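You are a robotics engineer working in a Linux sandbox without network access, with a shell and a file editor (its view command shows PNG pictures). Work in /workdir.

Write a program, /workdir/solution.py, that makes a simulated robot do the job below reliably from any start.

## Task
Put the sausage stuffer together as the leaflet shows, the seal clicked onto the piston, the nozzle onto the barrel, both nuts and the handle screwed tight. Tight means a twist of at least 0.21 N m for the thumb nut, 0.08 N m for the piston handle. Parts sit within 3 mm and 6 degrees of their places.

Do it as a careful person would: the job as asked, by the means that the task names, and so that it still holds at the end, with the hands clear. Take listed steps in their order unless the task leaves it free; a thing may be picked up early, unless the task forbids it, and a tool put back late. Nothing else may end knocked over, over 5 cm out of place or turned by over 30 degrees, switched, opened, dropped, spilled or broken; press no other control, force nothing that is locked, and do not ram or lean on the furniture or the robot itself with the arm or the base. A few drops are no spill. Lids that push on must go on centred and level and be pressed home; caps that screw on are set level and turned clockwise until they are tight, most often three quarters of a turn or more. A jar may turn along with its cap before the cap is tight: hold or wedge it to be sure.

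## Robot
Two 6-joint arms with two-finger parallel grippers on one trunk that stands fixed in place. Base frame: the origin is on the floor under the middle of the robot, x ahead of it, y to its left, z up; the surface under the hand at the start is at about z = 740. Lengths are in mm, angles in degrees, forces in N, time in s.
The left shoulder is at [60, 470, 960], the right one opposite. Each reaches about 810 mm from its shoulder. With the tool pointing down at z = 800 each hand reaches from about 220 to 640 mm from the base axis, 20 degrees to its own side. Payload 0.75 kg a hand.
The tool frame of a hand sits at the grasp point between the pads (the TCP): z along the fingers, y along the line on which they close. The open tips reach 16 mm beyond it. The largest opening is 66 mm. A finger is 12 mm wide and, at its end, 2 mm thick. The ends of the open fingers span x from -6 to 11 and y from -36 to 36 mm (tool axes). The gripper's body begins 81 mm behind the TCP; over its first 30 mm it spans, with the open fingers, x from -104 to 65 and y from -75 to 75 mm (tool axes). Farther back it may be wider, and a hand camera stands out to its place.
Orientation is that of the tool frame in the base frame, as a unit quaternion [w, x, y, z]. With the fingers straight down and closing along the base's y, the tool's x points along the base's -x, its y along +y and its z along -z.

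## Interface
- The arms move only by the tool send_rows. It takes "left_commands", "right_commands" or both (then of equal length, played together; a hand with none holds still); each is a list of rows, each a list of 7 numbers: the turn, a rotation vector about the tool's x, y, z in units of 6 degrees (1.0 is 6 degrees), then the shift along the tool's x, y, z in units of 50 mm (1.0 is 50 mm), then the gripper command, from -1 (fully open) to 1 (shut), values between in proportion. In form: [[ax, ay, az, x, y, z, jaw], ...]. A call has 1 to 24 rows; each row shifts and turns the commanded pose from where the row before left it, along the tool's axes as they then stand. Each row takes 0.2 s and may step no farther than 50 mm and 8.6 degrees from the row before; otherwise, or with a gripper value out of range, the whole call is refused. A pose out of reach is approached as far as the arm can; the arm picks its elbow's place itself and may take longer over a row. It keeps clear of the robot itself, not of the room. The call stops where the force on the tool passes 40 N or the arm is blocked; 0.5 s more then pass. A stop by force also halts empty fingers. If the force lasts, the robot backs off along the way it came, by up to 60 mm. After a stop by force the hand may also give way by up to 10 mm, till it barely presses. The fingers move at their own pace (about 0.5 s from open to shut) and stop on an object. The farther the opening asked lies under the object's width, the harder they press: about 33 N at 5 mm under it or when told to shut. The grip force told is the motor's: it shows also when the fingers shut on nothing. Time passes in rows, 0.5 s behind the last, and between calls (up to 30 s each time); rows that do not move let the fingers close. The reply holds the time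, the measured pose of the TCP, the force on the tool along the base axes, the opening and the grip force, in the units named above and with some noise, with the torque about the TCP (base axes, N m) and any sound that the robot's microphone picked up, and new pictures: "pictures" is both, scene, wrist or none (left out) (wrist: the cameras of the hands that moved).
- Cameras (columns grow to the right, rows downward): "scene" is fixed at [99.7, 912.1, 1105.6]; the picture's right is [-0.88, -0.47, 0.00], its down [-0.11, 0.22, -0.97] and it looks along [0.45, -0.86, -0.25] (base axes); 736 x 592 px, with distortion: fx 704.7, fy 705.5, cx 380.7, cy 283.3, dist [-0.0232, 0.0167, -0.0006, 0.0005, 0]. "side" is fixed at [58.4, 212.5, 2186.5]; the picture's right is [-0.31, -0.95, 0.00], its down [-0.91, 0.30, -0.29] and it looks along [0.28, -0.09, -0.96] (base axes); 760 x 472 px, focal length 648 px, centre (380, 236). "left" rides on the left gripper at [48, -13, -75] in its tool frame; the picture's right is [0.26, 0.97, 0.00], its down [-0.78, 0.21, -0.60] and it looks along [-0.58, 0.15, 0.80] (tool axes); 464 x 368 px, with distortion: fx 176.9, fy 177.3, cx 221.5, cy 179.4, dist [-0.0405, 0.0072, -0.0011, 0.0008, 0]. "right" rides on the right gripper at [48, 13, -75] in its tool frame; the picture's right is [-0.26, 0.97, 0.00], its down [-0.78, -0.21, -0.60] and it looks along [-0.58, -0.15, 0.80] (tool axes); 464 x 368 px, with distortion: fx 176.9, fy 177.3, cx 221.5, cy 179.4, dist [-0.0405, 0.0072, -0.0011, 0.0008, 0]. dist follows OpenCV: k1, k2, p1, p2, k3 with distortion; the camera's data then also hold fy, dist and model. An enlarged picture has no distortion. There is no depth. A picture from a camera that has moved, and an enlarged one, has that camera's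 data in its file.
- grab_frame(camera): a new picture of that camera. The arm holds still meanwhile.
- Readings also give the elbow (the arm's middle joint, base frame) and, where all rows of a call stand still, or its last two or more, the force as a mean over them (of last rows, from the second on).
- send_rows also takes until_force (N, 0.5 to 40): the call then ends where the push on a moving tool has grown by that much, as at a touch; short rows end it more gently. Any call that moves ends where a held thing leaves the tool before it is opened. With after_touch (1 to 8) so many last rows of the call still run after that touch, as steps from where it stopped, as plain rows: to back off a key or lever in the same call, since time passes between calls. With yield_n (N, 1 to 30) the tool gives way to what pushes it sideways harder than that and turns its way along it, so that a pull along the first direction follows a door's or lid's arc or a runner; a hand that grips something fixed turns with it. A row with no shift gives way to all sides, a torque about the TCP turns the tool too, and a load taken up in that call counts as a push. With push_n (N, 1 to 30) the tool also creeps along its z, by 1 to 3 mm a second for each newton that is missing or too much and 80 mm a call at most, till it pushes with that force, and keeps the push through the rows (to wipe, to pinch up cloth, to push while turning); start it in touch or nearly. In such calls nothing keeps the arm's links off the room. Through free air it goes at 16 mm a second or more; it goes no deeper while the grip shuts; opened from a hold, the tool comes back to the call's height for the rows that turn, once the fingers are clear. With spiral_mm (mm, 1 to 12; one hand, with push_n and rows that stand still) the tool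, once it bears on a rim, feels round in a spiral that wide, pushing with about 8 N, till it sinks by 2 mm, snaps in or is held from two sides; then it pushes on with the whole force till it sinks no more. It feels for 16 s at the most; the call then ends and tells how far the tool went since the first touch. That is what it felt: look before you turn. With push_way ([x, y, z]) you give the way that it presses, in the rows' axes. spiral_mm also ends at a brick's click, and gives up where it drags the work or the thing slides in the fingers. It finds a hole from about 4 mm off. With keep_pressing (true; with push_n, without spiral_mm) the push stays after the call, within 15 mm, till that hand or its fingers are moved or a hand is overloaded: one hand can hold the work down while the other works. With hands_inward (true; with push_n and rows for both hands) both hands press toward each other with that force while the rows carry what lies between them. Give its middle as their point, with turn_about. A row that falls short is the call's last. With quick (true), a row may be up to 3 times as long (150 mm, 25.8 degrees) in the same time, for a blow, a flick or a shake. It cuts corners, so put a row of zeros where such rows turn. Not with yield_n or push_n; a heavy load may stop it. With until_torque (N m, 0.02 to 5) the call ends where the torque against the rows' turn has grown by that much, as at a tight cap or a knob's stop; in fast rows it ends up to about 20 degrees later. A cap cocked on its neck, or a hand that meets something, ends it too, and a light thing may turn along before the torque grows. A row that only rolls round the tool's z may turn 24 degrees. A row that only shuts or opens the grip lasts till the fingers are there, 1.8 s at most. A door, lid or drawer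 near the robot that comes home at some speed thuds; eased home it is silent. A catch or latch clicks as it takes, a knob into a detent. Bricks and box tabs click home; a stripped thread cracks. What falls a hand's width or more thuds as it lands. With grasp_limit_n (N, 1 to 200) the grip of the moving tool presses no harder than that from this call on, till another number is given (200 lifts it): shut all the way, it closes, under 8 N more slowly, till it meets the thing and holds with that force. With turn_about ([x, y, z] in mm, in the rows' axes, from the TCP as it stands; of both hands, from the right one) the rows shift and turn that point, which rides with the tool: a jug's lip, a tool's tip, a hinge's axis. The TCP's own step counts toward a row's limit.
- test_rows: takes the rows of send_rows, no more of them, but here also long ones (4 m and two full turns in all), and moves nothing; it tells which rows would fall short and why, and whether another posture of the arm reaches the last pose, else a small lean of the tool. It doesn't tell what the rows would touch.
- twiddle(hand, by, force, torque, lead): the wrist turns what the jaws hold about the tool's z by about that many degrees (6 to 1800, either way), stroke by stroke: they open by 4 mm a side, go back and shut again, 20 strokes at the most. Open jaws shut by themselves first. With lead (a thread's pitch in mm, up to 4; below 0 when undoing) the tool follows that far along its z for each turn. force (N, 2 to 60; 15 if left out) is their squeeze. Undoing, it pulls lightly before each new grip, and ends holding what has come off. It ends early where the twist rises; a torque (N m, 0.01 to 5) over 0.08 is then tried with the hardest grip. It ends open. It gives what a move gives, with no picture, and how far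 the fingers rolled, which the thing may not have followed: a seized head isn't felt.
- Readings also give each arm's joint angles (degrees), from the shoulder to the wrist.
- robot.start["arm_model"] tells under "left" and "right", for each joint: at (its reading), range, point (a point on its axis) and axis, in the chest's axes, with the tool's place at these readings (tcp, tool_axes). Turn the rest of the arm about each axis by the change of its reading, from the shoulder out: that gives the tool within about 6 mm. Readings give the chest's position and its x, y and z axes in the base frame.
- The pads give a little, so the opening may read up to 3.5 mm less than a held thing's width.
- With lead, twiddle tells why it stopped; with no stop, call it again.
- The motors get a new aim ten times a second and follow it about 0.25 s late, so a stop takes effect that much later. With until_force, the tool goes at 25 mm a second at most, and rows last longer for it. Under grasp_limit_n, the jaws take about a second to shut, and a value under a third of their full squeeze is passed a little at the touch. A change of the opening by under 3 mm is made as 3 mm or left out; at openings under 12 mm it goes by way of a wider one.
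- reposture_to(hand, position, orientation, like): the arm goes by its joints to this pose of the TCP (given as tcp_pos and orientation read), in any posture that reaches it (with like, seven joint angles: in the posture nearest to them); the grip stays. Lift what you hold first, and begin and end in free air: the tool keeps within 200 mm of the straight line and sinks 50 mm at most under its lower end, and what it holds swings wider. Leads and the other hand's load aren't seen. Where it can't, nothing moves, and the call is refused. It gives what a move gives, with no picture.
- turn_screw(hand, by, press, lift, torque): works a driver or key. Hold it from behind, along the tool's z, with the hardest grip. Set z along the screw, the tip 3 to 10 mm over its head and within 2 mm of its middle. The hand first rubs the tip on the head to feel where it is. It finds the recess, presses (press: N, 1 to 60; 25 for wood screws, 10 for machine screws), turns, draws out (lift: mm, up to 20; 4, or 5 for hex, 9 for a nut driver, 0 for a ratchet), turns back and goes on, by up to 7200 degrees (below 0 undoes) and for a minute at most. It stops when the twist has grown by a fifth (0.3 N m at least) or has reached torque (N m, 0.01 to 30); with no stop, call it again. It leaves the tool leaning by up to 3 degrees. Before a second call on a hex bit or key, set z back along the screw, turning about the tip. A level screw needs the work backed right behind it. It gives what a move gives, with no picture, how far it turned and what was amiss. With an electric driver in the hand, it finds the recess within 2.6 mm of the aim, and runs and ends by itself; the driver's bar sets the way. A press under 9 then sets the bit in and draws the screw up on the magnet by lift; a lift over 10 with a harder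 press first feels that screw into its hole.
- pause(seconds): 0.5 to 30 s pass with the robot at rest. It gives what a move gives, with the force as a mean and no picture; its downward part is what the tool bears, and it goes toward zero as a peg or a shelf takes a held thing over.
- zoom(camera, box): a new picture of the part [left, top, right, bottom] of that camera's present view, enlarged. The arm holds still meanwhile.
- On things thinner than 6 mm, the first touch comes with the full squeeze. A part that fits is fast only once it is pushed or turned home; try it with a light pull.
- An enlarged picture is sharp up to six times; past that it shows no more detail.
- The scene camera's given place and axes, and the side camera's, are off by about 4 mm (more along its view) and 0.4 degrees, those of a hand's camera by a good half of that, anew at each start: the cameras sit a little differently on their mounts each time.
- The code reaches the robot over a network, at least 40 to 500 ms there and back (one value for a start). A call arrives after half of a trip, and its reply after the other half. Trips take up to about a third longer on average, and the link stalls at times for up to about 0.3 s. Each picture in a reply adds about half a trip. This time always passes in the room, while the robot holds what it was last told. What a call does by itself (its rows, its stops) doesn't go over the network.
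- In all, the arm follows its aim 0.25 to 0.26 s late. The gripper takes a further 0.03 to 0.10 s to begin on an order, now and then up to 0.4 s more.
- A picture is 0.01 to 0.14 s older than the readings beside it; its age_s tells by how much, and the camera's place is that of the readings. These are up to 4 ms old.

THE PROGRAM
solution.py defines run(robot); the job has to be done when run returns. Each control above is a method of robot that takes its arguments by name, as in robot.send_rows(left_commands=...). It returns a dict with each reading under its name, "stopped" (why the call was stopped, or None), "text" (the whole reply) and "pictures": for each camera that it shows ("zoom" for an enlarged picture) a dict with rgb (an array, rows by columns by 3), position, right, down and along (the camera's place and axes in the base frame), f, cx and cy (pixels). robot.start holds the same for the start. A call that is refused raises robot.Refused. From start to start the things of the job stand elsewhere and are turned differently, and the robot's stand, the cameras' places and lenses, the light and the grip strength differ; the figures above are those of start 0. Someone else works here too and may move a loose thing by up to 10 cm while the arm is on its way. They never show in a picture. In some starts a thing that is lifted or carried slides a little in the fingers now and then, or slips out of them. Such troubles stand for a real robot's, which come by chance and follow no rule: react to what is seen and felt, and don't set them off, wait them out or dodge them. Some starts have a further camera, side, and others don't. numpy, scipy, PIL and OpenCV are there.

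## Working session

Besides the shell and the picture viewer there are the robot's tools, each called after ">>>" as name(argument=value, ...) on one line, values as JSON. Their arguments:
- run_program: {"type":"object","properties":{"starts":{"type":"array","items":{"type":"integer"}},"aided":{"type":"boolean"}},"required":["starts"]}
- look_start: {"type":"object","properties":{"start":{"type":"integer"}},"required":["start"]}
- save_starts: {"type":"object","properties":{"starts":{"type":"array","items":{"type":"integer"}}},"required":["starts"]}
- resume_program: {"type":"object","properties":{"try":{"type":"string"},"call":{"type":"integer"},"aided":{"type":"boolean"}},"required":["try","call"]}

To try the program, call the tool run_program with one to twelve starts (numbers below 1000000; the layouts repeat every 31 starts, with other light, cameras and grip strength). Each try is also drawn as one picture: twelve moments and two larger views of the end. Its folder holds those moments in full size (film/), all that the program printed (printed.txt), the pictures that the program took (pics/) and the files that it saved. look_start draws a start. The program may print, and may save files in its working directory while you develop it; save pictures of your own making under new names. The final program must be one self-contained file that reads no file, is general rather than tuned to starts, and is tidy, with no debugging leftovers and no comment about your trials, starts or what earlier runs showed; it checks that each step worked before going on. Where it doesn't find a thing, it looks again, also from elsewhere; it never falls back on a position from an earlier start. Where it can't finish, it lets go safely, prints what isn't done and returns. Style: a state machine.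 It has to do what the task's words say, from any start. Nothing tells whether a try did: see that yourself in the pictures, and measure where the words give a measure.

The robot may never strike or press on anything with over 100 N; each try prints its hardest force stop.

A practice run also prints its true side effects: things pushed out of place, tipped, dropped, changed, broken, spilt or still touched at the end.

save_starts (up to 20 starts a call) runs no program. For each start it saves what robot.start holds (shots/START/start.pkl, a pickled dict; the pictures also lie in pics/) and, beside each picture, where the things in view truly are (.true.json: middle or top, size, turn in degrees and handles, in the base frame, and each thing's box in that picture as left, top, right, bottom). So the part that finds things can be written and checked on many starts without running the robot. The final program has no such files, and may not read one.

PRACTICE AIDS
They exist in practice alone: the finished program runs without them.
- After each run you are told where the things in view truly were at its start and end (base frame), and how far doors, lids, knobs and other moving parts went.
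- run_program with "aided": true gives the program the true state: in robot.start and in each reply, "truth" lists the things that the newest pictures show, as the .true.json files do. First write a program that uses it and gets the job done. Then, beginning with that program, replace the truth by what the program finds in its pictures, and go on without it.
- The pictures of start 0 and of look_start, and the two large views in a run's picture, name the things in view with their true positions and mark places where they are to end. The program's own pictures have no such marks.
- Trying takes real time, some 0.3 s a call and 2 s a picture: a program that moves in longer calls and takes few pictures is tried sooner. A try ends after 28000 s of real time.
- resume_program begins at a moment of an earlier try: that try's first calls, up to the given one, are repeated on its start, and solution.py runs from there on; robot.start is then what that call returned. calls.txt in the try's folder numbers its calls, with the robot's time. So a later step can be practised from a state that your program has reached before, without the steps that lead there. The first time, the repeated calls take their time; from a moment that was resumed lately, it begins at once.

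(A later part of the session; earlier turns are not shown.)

>>> run_program(starts=[6009,6010,6011,6012,6013,6014,6015,6016,6017,6018,6019,6020])

```text
start 6009: the program ran to its end; ended at 1032 s after 688 calls; force stops 0; side effects: none; picture: runs/079_start6009/film.png
truly, at the start (base frame, mm): stuffer base middle [460.0, -103.0, 826.0], turned -53.0 degrees; stuffer barrel middle [452.0, 299.0, 799.0], turned -86.0 degrees; stuffer piston middle [460.0, -469.0, 836.0], turned 6.0 degrees; guide bridge middle [371.0, -440.0, 751.0], turned -94.0 degrees; sausage nozzle middle [340.0, 156.0, 764.0], turned -86.0 degrees; piston seal middle [466.0, -363.0, 750.0], turned 130.0 degrees; thumb nut middle [366.0, 216.0, 754.0], turned -17.0 degrees; thumb nut middle [301.0, -229.0, 750.0], turned 52.0 degrees; piston handle middle [315.0, -423.0, 759.0], turned 92.0 degrees; parts tray middle [393.0, 235.0, 752.0], turned -86.0 degrees; parts tray middle [386.0, -441.0, 745.0], turned -94.0 degrees; checked napkin middle [711.0, -149.0, 764.0], its own corners [[616.0, -163.0, 741.0], [667.0, -65.0, 740.0], [750.0, -79.0, 741.0], [738.0, -279.0, 743.0]], 24% lying open; oregano shaker middle [645.0, -351.0, 786.0], turned -90.0 degrees
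truly, at the end (base frame, mm): stuffer base middle [390.0, -61.0, 826.0], turned -59.0 degrees; stuffer barrel middle [375.0, -69.0, 814.0], turned -60.0 degrees; stuffer piston middle [389.0, -62.0, 855.0], turned -8.0 degrees; guide bridge middle [389.0, -61.0, 897.0], turned -59.0 degrees; sausage nozzle middle [298.0, -113.0, 781.0], turned -60.0 degrees; piston seal middle [389.0, -62.0, 777.0], turned -64.0 degrees; thumb nut middle [351.0, 4.0, 914.0], turned 116.0 degrees; thumb nut middle [429.0, -125.0, 914.0], turned 97.0 degrees; piston handle middle [389.0, -62.0, 953.0], turned 82.0 degrees; parts tray middle [386.0, -441.0, 745.0], turned -94.0 degrees; parts tray middle [393.0, 235.0, 752.0], turned -86.0 degrees; fennel shaker middle [645.0, -427.0, 786.0], turned -90.0 degrees; oregano shaker middle [645.0, -351.0, 786.0], turned -90.0 degrees; parmesan shaker middle [645.0, -503.0, 786.0], turned -90.0 degrees
SURVEY
BASE
BASE
BASE
BARREL
NOZZLE
SEAL
PISTON
BRIDGE
NUT
NUT
HANDLE
CHECK
the stuffer is together

start 6010: the program ran to its end; ended at 1040 s after 712 calls; force stops 0; side effects: none; picture: runs/079_start6010/film.png
truly, at the start (base frame, mm): stuffer base middle [396.0, -147.0, 826.0], turned -33.0 degrees; stuffer barrel middle [412.0, 224.0, 799.0], turned -92.0 degrees; stuffer piston middle [429.0, -534.0, 836.0], turned 170.0 degrees; guide bridge middle [317.0, -448.0, 751.0], turned -85.0 degrees; sausage nozzle middle [287.0, 93.0, 764.0], turned -92.0 degrees; piston seal middle [395.0, -356.0, 750.0], turned 165.0 degrees; thumb nut middle [266.0, 224.0, 754.0], turned -177.0 degrees; thumb nut middle [271.0, -566.0, 754.0], turned -69.0 degrees; piston handle middle [262.0, -417.0, 759.0],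 turned -86.0 degrees; parts tray middle [347.0, 166.0, 752.0], turned -92.0 degrees; parts tray middle [332.0, -447.0, 745.0], turned -85.0 degrees; oregano shaker middle [595.0, -401.0, 786.0], turned -90.0 degrees; fennel shaker middle [595.0, -477.0, 786.0], turned -90.0 degrees; parmesan shaker middle [595.0, -553.0, 786.0], turned -90.0 degrees; leaflet middle [701.0, 142.0, 873.0], turned -91.0 degrees; parts tray middle [595.0, -515.0, 745.0], turned -90.0 degrees
truly, at the end (base frame, mm): stuffer base middle [312.0, -83.0, 826.0], turned -23.0 degrees; stuffer barrel middle [305.0, -98.0, 814.0], turned -24.0 degrees; stuffer piston middle [312.0, -84.0, 855.0], turned 7.0 degrees; guide bridge middle [312.0, -83.0, 897.0], turned -23.0 degrees; sausage nozzle middle [268.0, -179.0, 781.0], turned -24.0 degrees; piston seal middle [312.0, -84.0, 777.0], turned -154.0 degrees; thumb nut middle [243.0, -53.0, 914.0], turned -67.0 degrees; thumb nut middle [381.0, -112.0, 914.0], turned 113.0 degrees; piston handle middle [312.0, -84.0, 953.0], turned 118.0 degrees; parts tray middle [332.0, -447.0, 745.0], turned -85.0 degrees; oregano shaker middle [595.0, -401.0, 786.0], turned -90.0 degrees; fennel shaker middle [595.0, -477.0, 786.0], turned -90.0 degrees; parts tray middle [347.0, 166.0, 752.0], turned -92.0 degrees; parmesan shaker middle [595.0, -553.0, 786.0], turned -90.0 degrees; parts tray middle [595.0, -515.0, 745.0], turned -90.0 degrees
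SURVEY
BASE
BASE
BARREL
NOZZLE
SEAL
PISTON
BRIDGE
NUT
NUT
trouble: the second nut is not where it was
RECOVER
NUT
HANDLE
CHECK
the stuffer is together

start 6011: the program ran to its end; ended at 1411 s after 775 calls; force stops 0; side effects: none; picture: runs/079_start6011/film.png
truly, at the start (base frame, mm): stuffer base middle [430.0, 83.0, 826.0], turned 156.0 degrees; stuffer barrel middle [511.0, 509.0, 799.0], turned -94.0 degrees; stuffer piston middle [537.0, -298.0, 836.0], turned -97.0 degrees; guide bridge middle [451.0, -229.0, 751.0], turned -86.0 degrees; sausage nozzle middle [381.0, 382.0, 764.0], turned -94.0 degrees; piston seal middle [530.0, -151.0, 750.0], turned -67.0 degrees; thumb nut middle [301.0, 416.0, 754.0], turned -10.0 degrees; thumb nut middle [327.0, -245.0, 754.0], turned 95.0 degrees; piston handle middle [351.0, -133.0, 759.0], turned -164.0 degrees; parts tray middle [444.0, 453.0, 752.0], turned -94.0 degrees; parts tray middle [466.0, -228.0, 745.0], turned -86.0 degrees; oregano shaker middle [695.0, -151.0, 786.0], turned -90.0 degrees; leaflet middle [803.0, 395.0, 873.0], turned -86.0 degrees; fennel shaker middle [695.0, -227.0, 786.0], turned -90.0 degrees
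truly, at the end (base frame, mm): stuffer base middle [350.0, 48.0, 826.0], turned 105.0 degrees; stuffer barrel middle [366.0, 53.0, 814.0], turned 104.0 degrees; stuffer piston middle [349.0, 48.0, 855.0], turned 43.0 degrees; guide bridge middle [350.0, 48.0, 897.0], turned -75.0 degrees; sausage nozzle middle [452.0, 74.0, 781.0], turned 104.0 degrees; piston seal middle [349.0, 48.0, 777.0], turned 123.0 degrees; thumb nut middle [330.0, 121.0, 914.0], turned 60.0 degrees; thumb nut middle [369.0, -24.0, 914.0], turned -58.0 degrees; piston handle middle [349.0, 48.0, 953.0], turned 73.0 degrees; parts tray middle [444.0, 453.0, 752.0], turned -94.0 degrees; parts tray middle [466.0, -228.0, 745.0], turned -86.0 degrees
SURVEY
BASE
BASE
BARREL
NOZZLE
SEAL
PISTON
BRIDGE
NUT
NUT
HANDLE
CHECK
the stuffer is together

start 6012: the program ran to its end; ended at 1865 s after 1174 calls; force stops 0; side effects: none; picture: runs/079_start6012/film.png
truly, at the start (base frame, mm): stuffer base middle [510.0, -178.0, 826.0], turned 101.0 degrees; stuffer barrel middle [558.0, 172.0, 799.0], turned -90.0 degrees; stuffer piston middle [587.0, -505.0, 836.0], turned 8.0 degrees; guide bridge middle [484.0, -495.0, 751.0], turned -82.0 degrees; sausage nozzle middle [437.0, 37.0, 764.0], turned -90.0 degrees; piston seal middle [550.0, -415.0, 750.0], turned 103.0 degrees; thumb nut middle [384.0, 264.0, 751.0], turned -89.0 degrees; thumb nut middle [377.0, -484.0, 754.0], turned 83.0 degrees; piston handle middle [324.0, -343.0, 755.0], turned -78.0 degrees; parts tray middle [495.0, 112.0, 752.0], turned -90.0 degrees; parts tray middle [499.0, -493.0, 745.0], turned -82.0 degrees
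truly, at the end (base frame, mm): stuffer base middle [422.0, -165.0, 826.0], turned 109.0 degrees; stuffer barrel middle [438.0, -160.0, 814.0], turned 109.0 degrees; stuffer piston middle [422.0, -166.0, 855.0], turned 104.0 degrees; guide bridge middle [423.0, -165.0, 897.0], turned -71.0 degrees; sausage nozzle middle [522.0, -130.0, 781.0], turned -70.0 degrees; piston seal middle [422.0, -166.0, 777.0], turned 13.0 degrees; thumb nut middle [447.0, -236.0, 914.0], turned 25.0 degrees; thumb nut middle [397.0, -94.0, 914.0], turned -74.0 degrees; piston handle middle [423.0, -166.0, 953.0], turned 93.0 degrees; parts tray middle [499.0, -493.0, 745.0], turned -82.0 degrees
SURVEY
BASE
BASE
BARREL
planning again: the left arm can't reach
planning again: the left arm can't reach
planning again: the left arm can't reach
planning again: the left arm can't reach
trouble: the barrel could not be fetched
RECOVER
BASE
BASE
BARREL
trouble: the barrel slipped out of the left hand
RECOVER
BASE
BARREL
NOZZLE
trouble: the nozzle slipped out of the left hand
RECOVER
NOZZLE
SEAL
trouble: the piston is not where it was
RECOVER
SEAL
PISTON
BRIDGE
trouble: the bridge is not where it was
RECOVER
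BRIDGE
NUT
trouble: the first nut slipped out of the left hand
RECOVER
NUT
trouble: the first nut can't be brought to its place
RECOVER
NUT
trouble: the first nut can't be brought to its place
BASE
BASE
BASE
BASE
NUT
NUT
HANDLE
CHECK
the stuffer is together

start 6013: the program ran to its end; ended at 1432 s after 888 calls; force stops 0; side effects: none; picture: runs/079_start6013/film.png
truly, at the start (base frame, mm): stuffer base middle [441.0, 105.0, 826.0], turned 2.0 degrees; stuffer barrel middle [463.0, 575.0, 799.0], turned -82.0 degrees; stuffer piston middle [450.0, -257.0, 836.0], turned -22.0 degrees; guide bridge middle [323.0, -195.0, 751.0], turned -101.0 degrees; sausage nozzle middle [361.0, 425.0, 764.0], turned -82.0 degrees; piston seal middle [485.0, -150.0, 750.0], turned -96.0 degrees; thumb nut middle [540.0, 500.0, 754.0], turned 144.0 degrees; thumb nut middle [406.0, -77.0, 754.0], turned 169.0 degrees; piston handle middle [246.0, -243.0, 759.0], turned -113.0 degrees; parts tray middle [395.0, -201.0, 745.0], turned -96.0 degrees; parts tray middle [408.0, 507.0, 752.0], turned -82.0 degrees; oregano shaker middle [645.0, -101.0, 786.0], turned -90.0 degrees; leaflet middle [756.0, 445.0, 873.0], turned -99.0 degrees; fennel shaker middle [645.0, -177.0, 786.0], turned -90.0 degrees; parmesan shaker middle [645.0, -253.0, 786.0], turned -90.0 degrees; parts tray middle [645.0, -215.0, 745.0], turned -90.0 degrees
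truly, at the end (base frame, mm): stuffer base middle [299.0, 108.0, 826.0], turned 78.0 degrees; stuffer barrel middle [315.0, 104.0, 814.0], turned 78.0 degrees; stuffer piston middle [299.0, 108.0, 855.0], turned 168.0 degrees; guide bridge middle [299.0, 107.0, 897.0], turned -103.0 degrees; sausage nozzle middle [402.0, 86.0, 781.0], turned 78.0 degrees; piston seal middle [299.0, 108.0, 777.0], turned -106.0 degrees; thumb nut middle [315.0, 181.0, 914.0], turned -166.0 degrees; thumb nut middle [283.0, 35.0, 914.0], turned -46.0 degrees; piston handle middle [299.0, 108.0, 953.0], turned -103.0 degrees; parts tray middle [408.0, 507.0, 752.0], turned -82.0 degrees; parts tray middle [394.0, -201.0, 745.0], turned -96.0 degrees; chili shaker middle [645.0, -329.0, 786.0], turned -90.0 degrees
SURVEY
BASE
BASE
BASE
BASE
BASE
BASE
BARREL
NOZZLE
SEAL
PISTON
BRIDGE
NUT
trouble: the first nut slipped out of the left hand
RECOVER
NUT
NUT
HANDLE
CHECK
the stuffer is together

start 6014: the program ran to its end; ended at 1124 s after 758 calls; force stops 0; side effects: none; picture: runs/079_start6014/film.png
truly, at the start (base frame, mm): stuffer base middle [444.0, -3.0, 826.0], turned 101.0 degrees; stuffer barrel middle [538.0, 399.0, 799.0], turned -94.0 degrees; stuffer piston middle [511.0, -387.0, 836.0], turned -87.0 degrees; guide bridge middle [409.0, -332.0, 751.0], turned -87.0 degrees; sausage nozzle middle [408.0, 272.0, 764.0], turned -94.0 degrees; piston seal middle [493.0, -255.0, 750.0], turned -122.0 degrees; thumb nut middle [444.0, 362.0, 754.0], turned -37.0 degrees; thumb nut middle [316.0, -336.0, 754.0], turned 141.0 degrees; piston handle middle [302.0, -152.0, 755.0], turned 72.0 degrees; parts tray middle [424.0, -331.0, 745.0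], turned -87.0 degrees
truly, at the end (base frame, mm): stuffer base middle [381.0, -34.0, 826.0], turned 144.0 degrees; stuffer barrel middle [391.0, -20.0, 814.0], turned 142.0 degrees; stuffer piston middle [381.0, -34.0, 855.0], turned -24.0 degrees; guide bridge middle [380.0, -34.0, 897.0], turned -37.0 degrees; sausage nozzle middle [445.0, 50.0, 781.0], turned 142.0 degrees; piston seal middle [381.0, -34.0, 777.0], turned -98.0 degrees; thumb nut middle [320.0, 10.0, 914.0], turned 59.0 degrees; thumb nut middle [442.0, -78.0, 914.0], turned -81.0 degrees; piston handle middle [381.0, -34.0, 953.0], turned -153.0 degrees; parts tray middle [423.0, -331.0, 745.0], turned -87.0 degrees; parts tray middle [471.0, 343.0, 752.0], turned -94.0 degrees
SURVEY
BASE
BASE
BASE
BARREL
NOZZLE
SEAL
PISTON
BRIDGE
NUT
NUT
HANDLE
CHECK
the stuffer is together

start 6015: the program ran to its end; ended at 1260 s after 775 calls; force stops 0; side effects: none; picture: runs/079_start6015/film.png
truly, at the start (base frame, mm): stuffer base middle [452.0, 14.0, 826.0], turned 113.0 degrees; stuffer barrel middle [491.0, 368.0, 799.0], turned -92.0 degrees; stuffer piston middle [538.0, -381.0, 836.0], turned -78.0 degrees; guide bridge middle [454.0, -372.0, 751.0], turned 94.0 degrees; sausage nozzle middle [365.0, 237.0, 764.0], turned -92.0 degrees; piston seal middle [513.0, -263.0, 750.0], turned -78.0 degrees; thumb nut middle [295.0, 340.0, 754.0], turned 41.0 degrees; thumb nut middle [372.0, -300.0, 754.0], turned -78.0 degrees; piston handle middle [346.0, -382.0, 759.0], turned -14.0 degrees; parts tray middle [442.0, -340.0, 745.0], turned -78.0 degrees; parts tray middle [426.0, 310.0, 752.0], turned -92.0 degrees; oregano shaker middle [695.0, -251.0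, 786.0], turned -90.0 degrees
truly, at the end (base frame, mm): stuffer base middle [361.0, -33.0, 826.0], turned 100.0 degrees; stuffer barrel middle [377.0, -31.0, 814.0], turned 99.0 degrees; stuffer piston middle [361.0, -34.0, 855.0], turned -37.0 degrees; guide bridge middle [361.0, -34.0, 897.0], turned 100.0 degrees; sausage nozzle middle [464.0, -16.0, 781.0], turned 99.0 degrees; piston seal middle [361.0, -34.0, 777.0], turned 120.0 degrees; thumb nut middle [348.0, 41.0, 914.0], turned 115.0 degrees; thumb nut middle [374.0, -107.0, 914.0], turned 117.0 degrees; piston handle middle [361.0, -34.0, 953.0], turned -148.0 degrees; parts tray middle [441.0, -340.0, 745.0], turned -78.0 degrees; parts tray middle [426.0, 310.0, 752.0], turned -92.0 degrees
SURVEY
BASE
BASE
BASE
BARREL
NOZZLE
SEAL
PISTON
BRIDGE
NUT
NUT
HANDLE
CHECK
the stuffer is together

start 6016: the program ran to its end; ended at 1125 s after 733 calls; force stops 0; side effects: none; picture: runs/079_start6016/film.png
truly, at the start (base frame, mm): stuffer base middle [434.0, -30.0, 826.0], turned -78.0 degrees; stuffer barrel middle [403.0, 366.0, 799.0], turned -91.0 degrees; stuffer piston middle [404.0, -450.0, 836.0], turned -90.0 degrees; guide bridge middle [304.0, -389.0, 751.0], turned -90.0 degrees; sausage nozzle middle [278.0, 234.0, 764.0], turned -91.0 degrees; piston seal middle [386.0, -308.0, 750.0], turned -141.0 degrees; thumb nut middle [235.0, 353.0, 754.0], turned -106.0 degrees; thumb nut middle [245.0, -439.0, 754.0], turned -101.0 degrees; piston handle middle [299.0, -187.0, 755.0], turned -100.0 degrees; parts tray middle [319.0, -389.0, 745.0], turned -90.0 degrees; parts tray middle [338.0, 308.0, 752.0], turned -91.0 degrees; oregano shaker middle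 [595.0, -301.0, 786.0], turned -90.0 degrees; checked napkin middle [661.0, -99.0, 764.0], its own corners [[566.0, -113.0, 741.0], [617.0, -16.0, 740.0], [700.0, -29.0, 741.0], [688.0, -230.0, 743.0]], 24% lying open; fennel shaker middle [595.0, -377.0, 786.0], turned -90.0 degrees
truly, at the end (base frame, mm): stuffer base middle [386.0, -34.0, 826.0], turned -64.0 degrees; stuffer barrel middle [370.0, -41.0, 814.0], turned -65.0 degrees; stuffer piston middle [386.0, -34.0, 855.0], turned 4.0 degrees; guide bridge middle [385.0, -33.0, 897.0], turned 116.0 degrees; sausage nozzle middle [290.0, -78.0, 781.0], turned -65.0 degrees; piston seal middle [386.0, -34.0, 777.0], turned 138.0 degrees; thumb nut middle [353.0, 34.0, 914.0], turned -69.0 degrees; thumb nut middle [418.0, -101.0, 914.0], turned 113.0 degrees; piston handle middle [386.0, -34.0, 953.0], turned 80.0 degrees; parts tray middle [319.0, -389.0, 745.0], turned -90.0 degrees; parts tray middle [338.0, 309.0, 752.0], turned -91.0 degrees; parmesan shaker middle [595.0, -453.0, 786.0], turned -90.0 degrees; fennel shaker middle [595.0, -377.0, 786.0], turned -90.0 degrees; chili shaker middle [595.0, -529.0, 786.0], turned -90.0 degrees; oregano shaker middle [595.0, -301.0, 786.0], turned -90.0 degrees; parts tray middle [595.0, -415.0, 745.0], turned -90.0 degrees
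SURVEY
BASE
BASE
BASE
BARREL
trouble: the barrel slipped out of the left hand
RECOVER
BASE
BARREL
NOZZLE
SEAL
PISTON
BRIDGE
NUT
NUT
HANDLE
CHECK
the stuffer is together

start 6017: the program ran to its end; ended at 1389 s after 809 calls; force stops 0; side effects: none; picture: runs/079_start6017/film.png
truly, at the start (base frame, mm): stuffer base middle [501.0, -191.0, 826.0], turned -80.0 degrees; stuffer barrel middle [538.0, 195.0, 799.0], turned -94.0 degrees; stuffer piston middle [508.0, -588.0, 836.0], turned -94.0 degrees; guide bridge middle [368.0, -551.0, 751.0], turned -5.0 degrees; sausage nozzle middle [407.0, 70.0, 764.0], turned -94.0 degrees; piston seal middle [516.0, -468.0, 750.0], turned -94.0 degrees; thumb nut middle [358.0, 250.0, 754.0], turned -75.0 degrees; thumb nut middle [348.0, -338.0, 750.0], turned -131.0 degrees; piston handle middle [321.0, -440.0, 759.0], turned 79.0 degrees; parts tray middle [471.0, 140.0, 752.0], turned -94.0 degrees; parts tray middle [427.0, -522.0, 745.0], turned -94.0 degrees
truly, at the end (base frame, mm): stuffer base middle [501.0, -191.0, 826.0], turned -80.0 degrees; stuffer barrel middle [484.0, -193.0, 814.0], turned -81.0 degrees; stuffer piston middle [501.0, -191.0, 855.0], turned 151.0 degrees; guide bridge middle [501.0, -190.0, 897.0], turned 100.0 degrees; sausage nozzle middle [397.0, -208.0, 781.0], turned -81.0 degrees; piston seal middle [501.0, -191.0, 777.0], turned -43.0 degrees; thumb nut middle [514.0, -265.0, 914.0], turned 34.0 degrees; thumb nut middle [487.0, -117.0, 914.0], turned -4.0 degrees; piston handle middle [501.0, -191.0, 953.0], turned 1.0 degrees; parts tray middle [427.0, -522.0, 745.0], turned -94.0 degrees
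SURVEY
BASE
BARREL
trouble: the barrel slipped out of the right hand
RECOVER
BASE
BARREL
trouble: the right arm can't reach
RECOVER
BASE
BARREL
NOZZLE
SEAL
PISTON
BRIDGE
NUT
NUT
HANDLE
CHECK
the stuffer is together

start 6018: the program ran to its end; ended at 1184 s after 798 calls; force stops 0; side effects: none; picture: runs/079_start6018/film.png
truly, at the start (base frame, mm): stuffer base middle [515.0, 10.0, 826.0], turned -90.0 degrees; stuffer barrel middle [505.0, 384.0, 799.0], turned -98.0 degrees; stuffer piston middle [495.0, -401.0, 836.0], turned -90.0 degrees; guide bridge middle [338.0, -357.0, 751.0], turned -105.0 degrees; sausage nozzle middle [366.0, 267.0, 764.0], turned -98.0 degrees; piston seal middle [527.0, -264.0, 750.0], turned -91.0 degrees; thumb nut middle [340.0, 323.0, 754.0], turned 103.0 degrees; thumb nut middle [511.0, -197.0, 754.0], turned 172.0 degrees; piston handle middle [293.0, -130.0, 755.0], turned 118.0 degrees; parts tray middle [434.0, 333.0, 752.0], turned -98.0 degrees; parts tray middle [441.0, -322.0, 745.0], turned -91.0 degrees
truly, at the end (base frame, mm): stuffer base middle [383.0, -51.0, 826.0], turned 113.0 degrees; stuffer barrel middle [399.0, -44.0, 814.0], turned 112.0 degrees; stuffer piston middle [383.0, -51.0, 855.0], turned -57.0 degrees; guide bridge middle [383.0, -51.0, 897.0], turned -67.0 degrees; sausage nozzle middle [480.0, -11.0, 781.0], turned 113.0 degrees; piston seal middle [383.0, -51.0, 777.0], turned -103.0 degrees; thumb nut middle [354.0, 18.0, 914.0], turned 125.0 degrees; thumb nut middle [413.0, -120.0, 914.0], turned -10.0 degrees; piston handle middle [383.0, -51.0, 953.0], turned 13.0 degrees; parts tray middle [441.0, -322.0, 745.0], turned -91.0 degrees; parts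 tray middle [434.0, 334.0, 752.0], turned -98.0 degrees
SURVEY
BASE
BASE
BASE
BASE
BASE
BASE
BARREL
NOZZLE
SEAL
PISTON
BRIDGE
NUT
NUT
HANDLE
CHECK
the stuffer is together

start 6019: the program ran to its end; ended at 338 s after 213 calls; force stops 0; side effects: none; picture: runs/079_start6019/film.png
truly, at the start (base frame, mm): stuffer base middle [507.0, -9.0, 826.0], turned -75.0 degrees; stuffer barrel middle [499.0, 391.0, 799.0], turned -88.0 degrees; stuffer piston middle [529.0, -419.0, 836.0], turned -153.0 degrees; guide bridge middle [434.0, -312.0, 751.0], turned -95.0 degrees; sausage nozzle middle [383.0, 252.0, 764.0], turned -88.0 degrees; piston seal middle [523.0, -293.0, 750.0], turned -117.0 degrees; thumb nut middle [513.0, 277.0, 754.0], turned 97.0 degrees; thumb nut middle [375.0, -348.0, 754.0], turned -82.0 degrees; piston handle middle [308.0, -297.0, 759.0], turned -114.0 degrees; parts tray middle [449.0, -313.0, 745.0], turned -95.0 degrees; oregano shaker middle [695.0, -251.0, 786.0], turned -90.0 degrees; fennel shaker middle [695.0, -327.0, 786.0], turned -90.0 degrees; parts tray middle [438.0, 329.0, 752.0], turned -88.0 degrees; parts tray middle [695.0, -365.0, 745.0], turned -90.0 degrees; parmesan shaker middle [695.0, -403.0, 786.0], turned -90.0 degrees; checked napkin middle [761.0, -49.0, 764.0], its own corners [[666.0, -63.0, 741.0], [717.0, 35.0, 740.0], [800.0, 21.0, 741.0], [788.0, -179.0, 743.0]], 24% lying open
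truly, at the end (base frame, mm): stuffer base middle [396.0, -39.0, 826.0], turned -74.0 degrees; stuffer barrel middle [501.0, 165.0, 799.0], turned -23.0 degrees; stuffer piston middle [529.0, -419.0, 836.0], turned -153.0 degrees; guide bridge middle [434.0, -312.0, 751.0], turned -95.0 degrees; sausage nozzle middle [383.0, 252.0, 764.0], turned -88.0 degrees; piston seal middle [523.0, -293.0, 750.0], turned -117.0 degrees; thumb nut middle [513.0, 277.0, 754.0], turned 97.0 degrees; thumb nut middle [375.0, -348.0, 754.0], turned -82.0 degrees; piston handle middle [308.0, -297.0, 759.0], turned -114.0 degrees; parts tray middle [438.0, 329.0, 752.0], turned -88.0 degrees; parts tray middle [449.0, -313.0, 745.0], turned -95.0 degrees
SURVEY
BASE
BASE
BASE
BASE
BARREL
trouble: the barrel slipped out of the left hand
RECOVER
BASE
BARREL
trouble: the barrel slipped out of the left hand
RECOVER
BASE
BARREL
trouble: the barrel can't be brought to its place
BASE
BARREL
trouble: the barrel can't be brought to its place
RECOVER
BASE
BARREL
trouble: the barrel can't be brought to its place
BASE
BARREL
trouble: the barrel can't be brought to its place
RECOVER
BASE
BARREL
trouble: the barrel can't be brought to its place
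GIVE UP
not done: barrel, nozzle, seal, piston, bridge, first nut, second nut, handle

start 6020: the program ran to its end; ended at 1295 s after 715 calls; force stops 0; side effects: none; picture: runs/079_start6020/film.png
truly, at the start (base frame, mm): stuffer base middle [415.0, -97.0, 826.0], turned -170.0 degrees; stuffer barrel middle [397.0, 239.0, 799.0], turned -96.0 degrees; stuffer piston middle [402.0, -499.0, 836.0], turned 40.0 degrees; guide bridge middle [323.0, -436.0, 751.0], turned -97.0 degrees; sausage nozzle middle [262.0, 117.0, 764.0], turned -96.0 degrees; piston seal middle [420.0, -351.0, 750.0], turned -115.0 degrees; thumb nut middle [253.0, 199.0, 754.0], turned 5.0 degrees; thumb nut middle [246.0, -473.0, 754.0], turned -139.0 degrees; piston handle middle [238.0, -337.0, 759.0], turned -92.0 degrees; parts tray middle [328.0, 186.0, 752.0], turned -96.0 degrees; leaflet middle [681.0, 129.0, 873.0], turned -87.0 degrees; parts tray middle [338.0, -438.0, 745.0], turned -97.0 degrees; oregano shaker middle [595.0, -401.0, 786.0], turned -90.0 degrees; checked napkin middle [661.0, -199.0, 764.0], its own corners [[566.0, -213.0, 741.0], [617.0, -115.0, 740.0], [700.0, -129.0, 741.0], [688.0, -329.0, 743.0]], 24% lying open
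truly, at the end (base frame, mm): stuffer base middle [330.0, -49.0, 826.0], turned 159.0 degrees; stuffer barrel middle [336.0, -33.0, 814.0], turned 157.0 degrees; stuffer piston middle [330.0, -49.0, 855.0], turned -147.0 degrees; guide bridge middle [330.0, -49.0, 897.0], turned 159.0 degrees; sausage nozzle middle [370.0, 48.0, 781.0], turned 157.0 degrees; piston seal middle [330.0, -49.0, 777.0], turned -154.0 degrees; thumb nut middle [260.0, -22.0, 914.0], turned 53.0 degrees; thumb nut middle [400.0, -76.0, 914.0], turned 37.0 degrees; piston handle middle [330.0, -49.0, 953.0], turned 124.0 degrees; parts tray middle [338.0, -438.0, 745.0], turned -97.0 degrees; oregano shaker middle [595.0, -401.0, 786.0], turned -90.0 degrees; fennel shaker middle [595.0, -477.0, 786.0], turned -90.0 degrees; parts tray middle [328.0, 186.0, 752.0], turned -96.0 degrees; parmesan shaker middle [595.0, -553.0, 786.0], turned -90.0 degrees; parts tray middle [595.0, -515.0, 745.0], turned -90.0 degrees; chili shaker middle [595.0, -629.0, 786.0], turned -90.0 degrees
SURVEY
BASE
BASE
BARREL
NOZZLE
SEAL
trouble: the seal slipped out of the right hand
RECOVER
SEAL
PISTON
BRIDGE
NUT
NUT
HANDLE
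CHECK
the stuffer is together
```

View /workdir/runs/079_start6019/film.png

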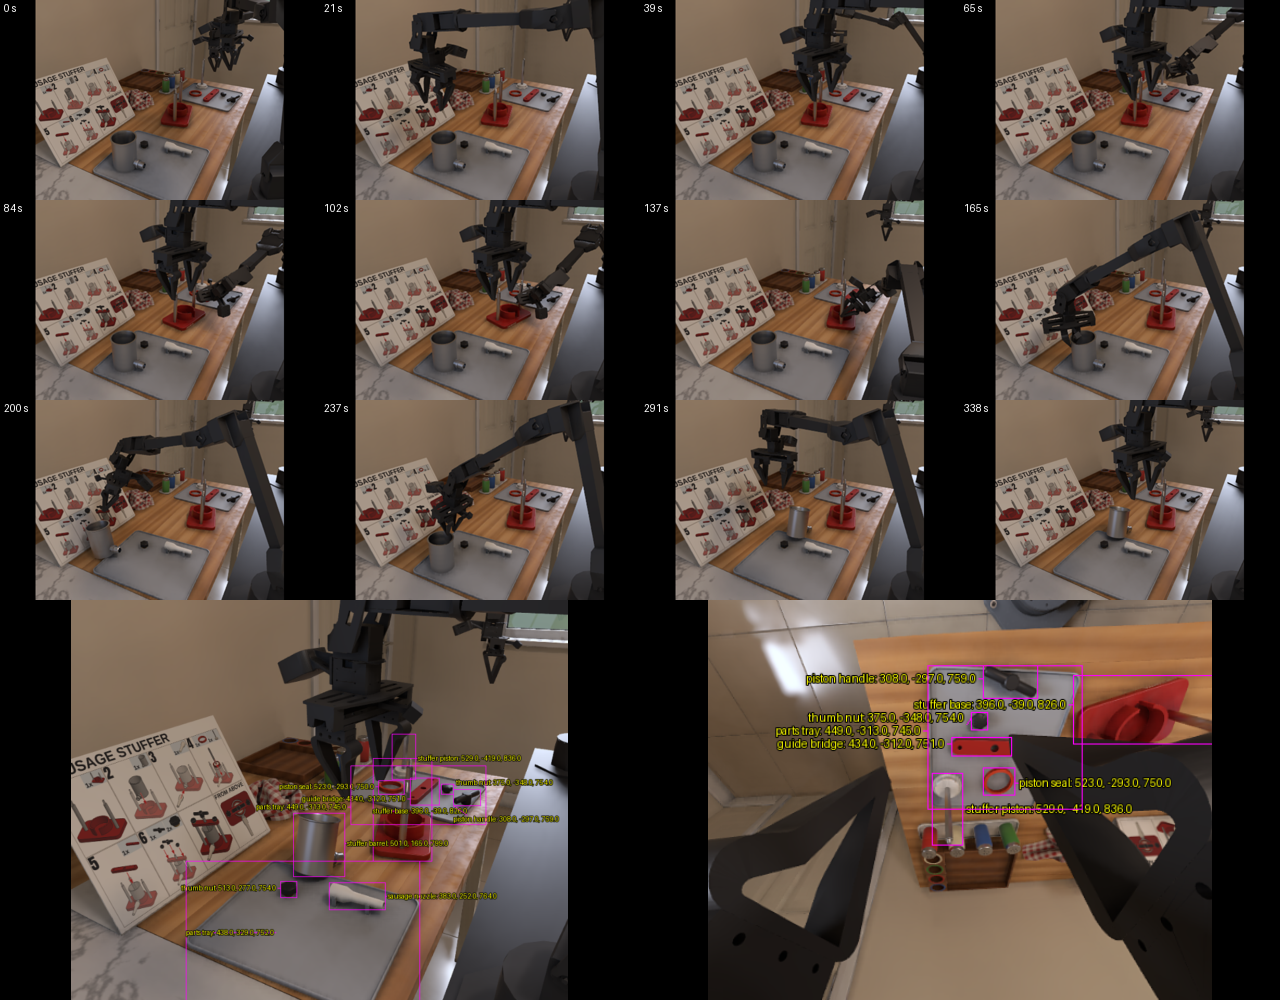

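```bash
cd /workdir && cat src/plan.py
```

```text
from route import *

# ------------------------------------------------- grasps, rests and joints

Grasp = namedtuple("Grasp", "pose width opening cost")
Rest = namedtuple("Rest", "pose period")
Joint = namedtuple("Joint", "target seats out entry precision span mating")
Move = namedtuple("Move", "cost hand grasp way")


def pinch(p, camera_side, lean=0.0, depth=0.0):
    """The tool frame whose pads meet at p, `depth` beyond the TCP."""
    return tool_frame(p, camera_side, lean) @ shift(-1.5 - 0.11 * depth, 0, -depth)


def nip(p, camera_side, lean):
    """The tool frame whose fingertips have their lowest corner at p."""
    return tool_frame(p, camera_side, lean) @ shift(-TIP_X - 8 * np.sign(lean), 0, -TIP_Z)


def post_grasps(y):
    return [Grasp(pinch((0, y, 64), side, lean, 6), 16, 34, 0) for side in range(0, 360, 15) for lean in (55, 68, -50)]


def wall_grasps(leans):
    rim = (39.5, 0, BARREL_TOP - 10)
    return [Grasp(rz(around) @ pinch(rim, side, lean), 3 + (lean / 24) ** 2, 26, (lean / 20) ** 2)
            for around in range(0, 360, 15) for side in (90, -90) for lean in leans]


# The grasps, in a part's own frame, in which it can be fitted.
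GRASPS = {
    "barrel": wall_grasps(range(-30, 31, 15)),
    "nozzle": [Grasp(rx(roll) @ pinch((47, 0, 0), side, sign * lean, depth), 18.5, 40,
                     (roll / 25) ** 2 + ((lean - 20) / 40) ** 2 + (depth - 5) / 5)
               for side, sign in ((0, 1), (180, -1)) for roll in range(-30, 31, 15)
               for lean in range(-15, 61, 15) for depth in (5, 10)],
    "seal": [Grasp(rz(around) @ nip((32.9, -2 * np.sign(side * lean), 5), side, lean), 7, 24, 0)
             for around in range(0, 360, 20) for side in (90, -90) for lean in (54, -44)],
    "piston": [Grasp(pinch((0, 0, 160), side, lean, 3), 16, 40, (lean / 45) ** 2)
               for side in range(0, 360, 20) for lean in (0, 20, 40, 60, 75, -20, -40)],
    "bridge": [Grasp(pinch((0, y, z + abs(lean) / 10), side, lean, 11), 34, 56, (lean / 25) ** 2 + abs(y) / 8 + cost)
               for y in (0, 20, -20) for z, cost in ((7.7, 0), (11, 3))
               for side in (90, -90) for lean in range(-30, 46, 15)],
    "nut": [Grasp(tool_frame((0, 0, z), side), 28.5, opening, cost + (z - 20) / 4)
            for side in range(30, 360, 60) for z in (20, 25) for opening, cost in ((48, 0), (38, 1.5))],
    "handle": [Grasp(tool_frame((0, 0, 24), side), 26, opening, cost)
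               for side in (0, 180) for opening, cost in ((46, 0), (36, 1.5))],
}
# Further grasps, good for moving a part to another place or onto another side.
SPARE_GRASPS = {
    "barrel": wall_grasps((-45, 45)), "bridge": [],
    "nozzle": [Grasp(rx(roll) @ pinch((x, 0, 0), side, lean, 10), width, width + 16, 1 + (roll / 25) ** 2)
               for x, width in ((14, 30), (64, 17.5), (80, 16.5)) for roll in (-20, 0, 20)
               for side in (0, 180) for lean in (-25, 0, 25)],
    "seal": [Grasp(rz(around) @ nip((32.9, 0, 3), side, lean), 7, 24, 0)
             for around in range(0, 360, 30) for side in (90, -90) for lean in (0, 25)],
    "piston": [Grasp(pinch((0, 0, z), side, lean, 8), 16, 36, 1)
               for z in (60, 110) for side in range(0, 360, 20) for lean in (40, 60, 80, -40, -60)],
    "nut": [Grasp(pinch((0, 0, z), side, lean, 11), width, 44, cost + abs(12.5 - z) / 3)
            for first, width, cost in ((30, 28.5, 0), (0, 31.5, 1)) for side in range(first, 360, 60)
            for z in (15, 12.5, 9.5) for lean in range(-180, 180, 15)],
    "handle": [Grasp(pinch((0, 0, 17), side, lean, 6), 26, 44, (lean / 50) ** 2)
               for side in (0, 180) for lean in (20, 40, 55, -20, -40)]
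    + [Grasp(shift(x, 0, 20) @ rx(roll) @ pinch((0, 0, 0), side, lean, depth), 17, opening, 1.5 + (depth > 9))
       for x in (28, -28) for roll in range(-180, 180, 15) for side in (0, 180) for lean in (0, 30, -30)
       for depth, opening in ((8, 34), (13, 24))],
}
# Grasps that will do for sliding the barrel, but not for lifting it.
OUTLET_GRASPS = [Grasp(shift(68, 0, OUTLET_Z) @ rx(roll) @ pinch((0, 0, 0), side, lean, depth), 22, opening, depth / 8)
                 for roll in range(0, 360, 15) for side in (0, 180) for lean in (0, 15, -15)
                 for depth, opening in ((8, 38), (12, 32))]
# Grasps for the seal where it lies askew on the piston's head.
ASKEW_GRASPS = [Grasp(rz(around) @ nip((32.9, -2 * np.sign(side * lean), z), side, lean), 7, opening, cost + z / 2)
                for around in range(0, 360, 15) for side in (90, -90) for lean in (70, 54, 38, -28, -44, -60)
                for z in (4, 6.5) for opening, cost in ((22, 0), (16, 1))]
# Places for the shut fingers beside the seal, from which they can nudge it towards its -x.
SEAL_NUDGES = [Grasp(rz(around) @ nip((x, 0, 4.5), side, lean), 0, 0, (around / 20) ** 2 + (x - 48) / 5)
               for x in (48, 53) for around in range(-45, 46, 15) for side in (90, -90)
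               for lean in (70, 54, 38, -28, -44, -60)]
PRESS_GAP = 6.0
SEAL_PRESSES = [Grasp(nip((0, 0, 12 + PRESS_GAP), side, lean), 64, 64, 0)
                for side in range(0, 360, 10) for lean in (54, -48)]


def lying(kind, R, period=360):
    """The rest of a part that is turned by R, with its middle over the origin."""
    x, y, _ = apply(R, MESH[kind].middle)
    return Rest(shift(-x, -y, -apply(R, MESH[kind].triangles)[..., 2].min()) @ R, period)


# How a part can lie on a level surface, the usual way first, and the turn after which it looks the same.
RESTS = {
    "base": [Rest(np.eye(4), 360)],
    "tray": [Rest(rz(105), 180)],
    "barrel": [Rest(np.eye(4), 360), *[lying("barrel", ry(88.7) @ rz(roll)) for roll in (66, -66)],
               lying("barrel", rx(180))],
    "nozzle": [lying("nozzle", ry(5.8)), Rest(shift(-50, 0, 20), 360)],
    "seal": [Rest(np.eye(4), 1), lying("seal", ry(19))],
    "piston": [Rest(np.eye(4), 60), lying("piston", ry(100))],
    "bridge": [Rest(np.eye(4), 180)],
    "nut": [Rest(np.eye(4), 60), *[lying("nut", ry(tilt) @ rz(30)) for tilt in (90, 58)], lying("nut", rx(180), 60)],
    "handle": [Rest(np.eye(4), 180), lying("handle", rx(90)), lying("handle", rx(180), 180)],
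}


def turned(seat, step):
    return [seat @ rz(angle) for angle in range(0, 360, step)]


# Where each part belongs: its seats in the target, the way out of them, how far out it first meets
# the target, how well it has to be lined up there, the size of the view for that, and what it may touch.
JOINTS = {
    "barrel": Joint("base", [shift(z=CUP_FLOOR)], UP, 33, (0.4, 0.4, 0.8, 0.4, 0.4, 0.6), 70, ["base"]),
    "nozzle": Joint("barrel", [shift(COLLAR_X, 0, OUTLET_Z) @ rx(roll) for roll in range(-75, 76, 15)],
                    heading(0), 19, (0.6, 0.3, 0.3, 99, 0.6, 0.6), 55, ["base", "barrel"]),
    "seal": Joint("piston", turned(shift(z=17), 20), UP, 170, (1, 1, 1.5, 1.5, 1.5, 99), 55, ["piston"]),
    "piston": Joint("barrel", turned(shift(z=4), 15), UP, 106, (0.5, 0.5, 1, 0.5, 0.5, 99), 55, ["barrel", "base"]),
    "bridge": Joint("base", turned(shift(z=POST_SHOULDER), 180), UP, 57, (0.5, 0.5, 1, 0.5, 0.5, 0.4), 95,
                    ["base", "piston"]),
    "nut": Joint("base", [seat for y in (POST_Y, -POST_Y) for seat in turned(shift(0, y, NUT_SEAT), 20)],
                 UP, 8, (0.3, 0.3, 0.6, 1, 1, 99), 35, ["base", "bridge"]),
    "handle": Joint("piston", turned(shift(z=ROD_TOP), 20), UP, 9, (0.3, 0.3, 0.6, 1, 1, 99), 50, ["piston"]),
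}
NUTS = ("first nut", "second nut")
LOOSE_PARTS = ("barrel", "nozzle", "seal", "piston", "bridge", *NUTS, "handle")
HOVER, BACK_OFF, RELAY_COST = 16.0, 45.0, 6.0
GRIPPER_CORNERS = np.array([(x, y, z) for x, half, z in ((-5, 8, 16), (10, 8, 16), (-23, 76, -76), (23, 76, -76),
                                                         (-100, 24, -100), (65, 20, -76)) for y in (half, -half)])


def is_mounted(world, name):
    return name in world.parts and world.parents[name] == JOINTS[kind_of(name)].target


def free_seats(world, name):
    joint = JOINTS[kind_of(name)]
    taken = [world.locals[nut][:3, 3] for nut in NUTS if name in NUTS and nut != name and is_mounted(world, nut)]
    return [seat for seat in joint.seats if all(np.linalg.norm(seat[:3, 3] - p) > 30 for p in taken)]


def lowest(poses, points):
    """The height of the lowest of some points for each of many poses."""
    return (poses[..., 2, :3] @ points.T).min(-1) + poses[..., 2, 3]


def rank(T):
    """0 for a part that is the right way up, 1 on its side, 2 upside down."""
    return round(tilt_of(T) / 90)


class Planner:
    """Chooses hands, grasps and places, for the world as it stands or as it might."""

    def __init__(self, world):
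        self.world = world
        self.rooms = {hand: Room(world, hand, other_arm=False, table_weight=4) for hand in SIDE}

    def effort(self, hand, poses):
        """The strain of poses of a hand, and more for those that leave the arm nothing in reserve
        or are like one that it has lately failed to get to. It is endless for those in the table."""
        q = self.world.postures(hand, poses)
        cost = strain(q) + (np.fmax(42 - q[..., 2], 0) / 3) ** 2
        cost = np.where(lowest(poses, GRIPPER_CORNERS) > TABLE, cost, np.inf)
        for T in [T for failed, T in self.world.dead_ends if failed == hand]:
            off = poses - T
            cost = cost + 5 * ((np.linalg.norm(off[..., :3, 3], axis=-1) < 150)
                               & (np.linalg.norm(off[..., :3, :3], axis=(-1, -2)) < 0.55))
        return cost

    def clearance(self, hand, poses, opening, load=(), mating=(), least=40.0, floor=1.0):
        for T, q in zip(poses, self.world.postures(hand, poses)):
            if least > floor:
                least = min(least, self.rooms[hand].clearance(q, opening, load, [*mating, "table"], T, floor))
        return least

    def choose(self, name, ways, grasps, mating=(), hands=tuple(SIDE), extra=0.0, back_off=BACK_OFF):
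        """The easiest move of a part, or None. Each way lists the poses that the part has to take."""
        world, at, ways, options = self.world, self.world.pose(name), np.array(ways), []
        if not len(ways):
            return None
        G = np.array([g.pose for g in grasps]).reshape(-1, 1, 4, 4)
        approach = at @ G @ [shift(z=-back) for back in (0, back_off / 2, back_off)]
        for hand in hands:
            taking = self.effort(hand, approach).max(1)
            usable = np.flatnonzero(np.isfinite(taking))
            costs = self.effort(hand, ways @ G[usable, None]).max(2, initial=0) + extra
            for g, row in zip(usable, costs + taking[usable, None]):
                options += [(row[w] + grasps[g].cost, hand, g, w) for w in np.argsort(row)[:12] if np.isfinite(row[w])]
        spare, best, group = {}, None, world.group(name)
        for cost, hand, g, w in sorted(options)[:2000]:
            if best is not None and cost > best.cost - 0.4:
                break
            grasp = grasps[g]
            if (hand, g) not in spare:
                closing = [self.rooms[hand].finger_room(approach[g, 0], width, [part for part, _ in group])
                           for width in np.arange(grasp.width, grasp.opening, 6)]
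                spare[hand, g] = self.clearance(hand, approach[g], grasp.opening, least=min(closing, default=40))
            if spare[hand, g] > 1:
                load = [(part, inv(grasp.pose) @ local) for part, local in group]
                least = self.clearance(hand, ways[w, ::-1] @ grasp.pose, grasp.width + 7, load, mating, spare[hand, g])
                cost += (max(9 - least, 0) / 4) ** 2
                if least > 1 and (best is None or cost < best.cost):
                    best = Move(cost, hand, grasp, ways[w])
        return best

    def take(self, name, grasps, hands=tuple(SIDE), back_off=BACK_OFF):
        """The easiest way of merely taking hold of a part, or None."""
        return self.choose(name, np.zeros((1, 0, 4, 4)), grasps, hands=hands, back_off=back_off)

    def onward(self, hand, ways, mating=(), extra=0.0):
        """The easiest of some ways for the part that a hand holds, or None."""
        load, opening = self.world.group(hand), self.world.openings[hand] + 7
        held = next(local for part, local in load if self.world.parents[part] == hand)
        costs, options = self.effort(hand, ways @ inv(held)).max(1) + extra, []
        for w in np.argsort(costs)[:min(60, np.isfinite(costs).sum())]:
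            if not options or costs[w] < min(options)[0]:
                least = self.clearance(hand, ways[w, ::-1] @ inv(held), opening, load, mating, floor=-2)
                options += [(costs[w] + (max(9 - least, 0) / 4) ** 2, w)] if least > -2 else []
        return ways[min(options)[1]] if options else None

    def ways_in(self, name):
        joint = JOINTS[kind_of(name)]
        steps = np.linspace(joint.entry + HOVER, 0, 2 + joint.entry // 60)
        target, seats = self.world.pose(joint.target), free_seats(self.world, name)
        return np.array([[target @ frame(x * joint.out) @ seat for x in steps] for seat in seats])

    def direct(self, name):
        """The move that brings a part from where it lies into its seat, or None."""
        return self.choose(name, self.ways_in(name), GRASPS[kind_of(name)], JOINTS[kind_of(name)].mating)

    def spots(self, name, any_way_up=False):
        """Free places on the table and the trays for a part: upright, or on its side if it is upside down now."""
        world, kind, scatter, count = self.world, kind_of(name), np.random.default_rng(0), 6000
        low, high = work_area(world)
        rests = np.array([rest.pose for rest in RESTS[kind][:1 if kind in ("nozzle", "seal") else 2]])
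        if not any_way_up:
            rests = rests[-1:] if rank(world.pose(name)) == 2 else rests[:1]
        places = twists(scatter.uniform((max(low[0], 215), low[1], 0, 0, 0, -180), (*high, 0, 0, 0, 180), (count, 6)))
        places[:, 2, 3] = np.minimum(floor_height(world, places[:, :3, 3]), TRAY_FLOOR)
        alike = [T for rest in rests for T in turned(rest, max(RESTS[kind][0].period, 60))]
        poses = places @ scatter.choice(alike, count)
        X = scatter.permutation(PART_POINTS[kind])[:30] @ poses[:, :3, :3].transpose(0, 2, 1) + poses[:, None, :3, 3]
        X[..., 2] = np.minimum(X[..., 2], TABLE + 9)
        room = self.rooms["left"].gaps(X.reshape(-1, 3), ["table", *[part for part, _ in world.group(name)]])
        inside = ((X[..., :2] > low) & (X[..., :2] < high)).all((1, 2))
        return poses[inside & (room.reshape(count, -1).min(1) > 10)]

    def put_aside(self, name, spots, extra):
        """The easiest move of a part to one of the spots, each with an extra cost."""
        reach = [np.maximum(np.linalg.norm(spots[:, :3, 3] - shoulder(hand), axis=1),
                            np.linalg.norm(self.world.pose(name)[:3, 3] - shoulder(hand))) for hand in SIDE]
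        guess = extra + (np.maximum(np.min(reach, 0) - 630, 0) / 50) ** 2 + 1000 * (np.min(reach, 0) > 790)
        order = np.argsort(guess)[:min(250, np.isfinite(extra).sum())]
        ways = np.stack([shift(z=30) @ spots[order], spots[order]], 1)
        return self.choose(name, ways, GRASPS[kind_of(name)] + SPARE_GRASPS[kind_of(name)], extra=extra[order])

    def prospects(self, name, poses):
        """For each pose of a part: about how hard it is to fit from there, and how remote it is otherwise."""
        grasps = GRASPS[kind_of(name)]
        G, onward, remote = np.array([g.pose for g in grasps]), [], []
        ranks = np.array([rank(T) for T in poses])
        for hand in SIDE:
            giving = self.effort(hand, self.ways_in(name) @ G[:, None, None]).max(2).min(1)
            giving += [g.cost for g in grasps]
            best = np.argsort(giving)[:24]
            onward.append((self.effort(hand, poses[:, None] @ G[best]) + giving[best]).min(1))
            remote.append(giving.min() + np.maximum(np.linalg.norm(poses[:, :3, 3] - shoulder(hand), axis=1), 450) / 15)
        return np.where(ranks == 0, np.min(onward, 0), np.inf), np.min(remote, 0) + 30 * ranks

    def moves(self, name, relays=3, aside=None, spots=None):
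        """The moves that bring a part into its seat, by way of other places if need be; none if there is no way.
        With `aside`, the planner of the world in which the first move is made, that one is to one of `spots`."""
        direct = None if aside else self.direct(name)
        found = [[direct]] if direct else []
        if relays and (not direct or direct.cost > RELAY_COST + 4):
            spots = self.spots(name) if spots is None else spots
            onward, remote = self.prospects(name, np.r_[spots, [self.world.pose(name)]])
            nearer = np.where((remote < remote[-1] - 4) | bool(aside), remote, np.inf)
            tries = [(onward[:-1], 0)] * 4 + [(nearer[:-1], relays - 1)] * 3 * (not direct and relays > 1)
            for extra, further in tries:
                move = (aside or self).put_aside(name, spots, extra)
                if move:
                    off = np.linalg.norm(spots - move.way[-1], axis=(1, 2))
                    rest = Planner(self.world.imagine(name, move.way[-1])).moves(name, further)
                    if rest:
                        found.append([move._replace(cost=move.cost - extra[off.argmin()] + RELAY_COST), *rest])
                        break
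                    extra[off < 30] = np.inf
                else:
                    extra[:] = np.inf
        return min(found, key=lambda moves: sum(move.cost for move in moves), default=[])

    def detour(self, name):
        """Like `moves`, for a part on its side that can't be righted where it lies: it is first laid elsewhere."""
        spots = [T for T in self.spots(name, any_way_up=True) if rank(T) == 1 and T[0, 3] > 330]
        return self.moves(name, 3, self, np.array(spots)) if spots and rank(self.world.pose(name)) == 1 else []

    def swivel(self):
        """The move that slides the lying barrel round to where it can be taken by its mouth, or None."""
        room, at, (low, high) = self.rooms["left"], self.world.pose("barrel"), work_area(self.world)
        middle, ways, costs = apply(at, (0, 0, BARREL_TOP / 2)), [], []

        def spare(T):
            X = apply(T, PART_POINTS["barrel"])
            return min(room.nearest(X, ["table", "barrel"]), (X[:, :2] - low).min(), (high - X[:, :2]).min())

        least = min(spare(at) - 1, 3)
        for course in [length * heading(side) for length in (30, 80, 140) for side in range(0, 360, 45)]:
            for angle in range(-150, 151, 30):
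                way = [frame(s * course) @ about(middle, rz(s * angle)) @ at for s in np.arange(1, 8) / 7]
                move = (all(spare(T) > least for T in way)
                        and Planner(self.world.imagine("barrel", way[-1])).take("barrel", GRASPS["barrel"]))
                if move:
                    ways.append(way)
                    costs.append(move.cost + abs(angle) / 90 + np.linalg.norm(course) / 100)
        return self.choose("barrel", ways, OUTLET_GRASPS, room.names, extra=np.array(costs))
```

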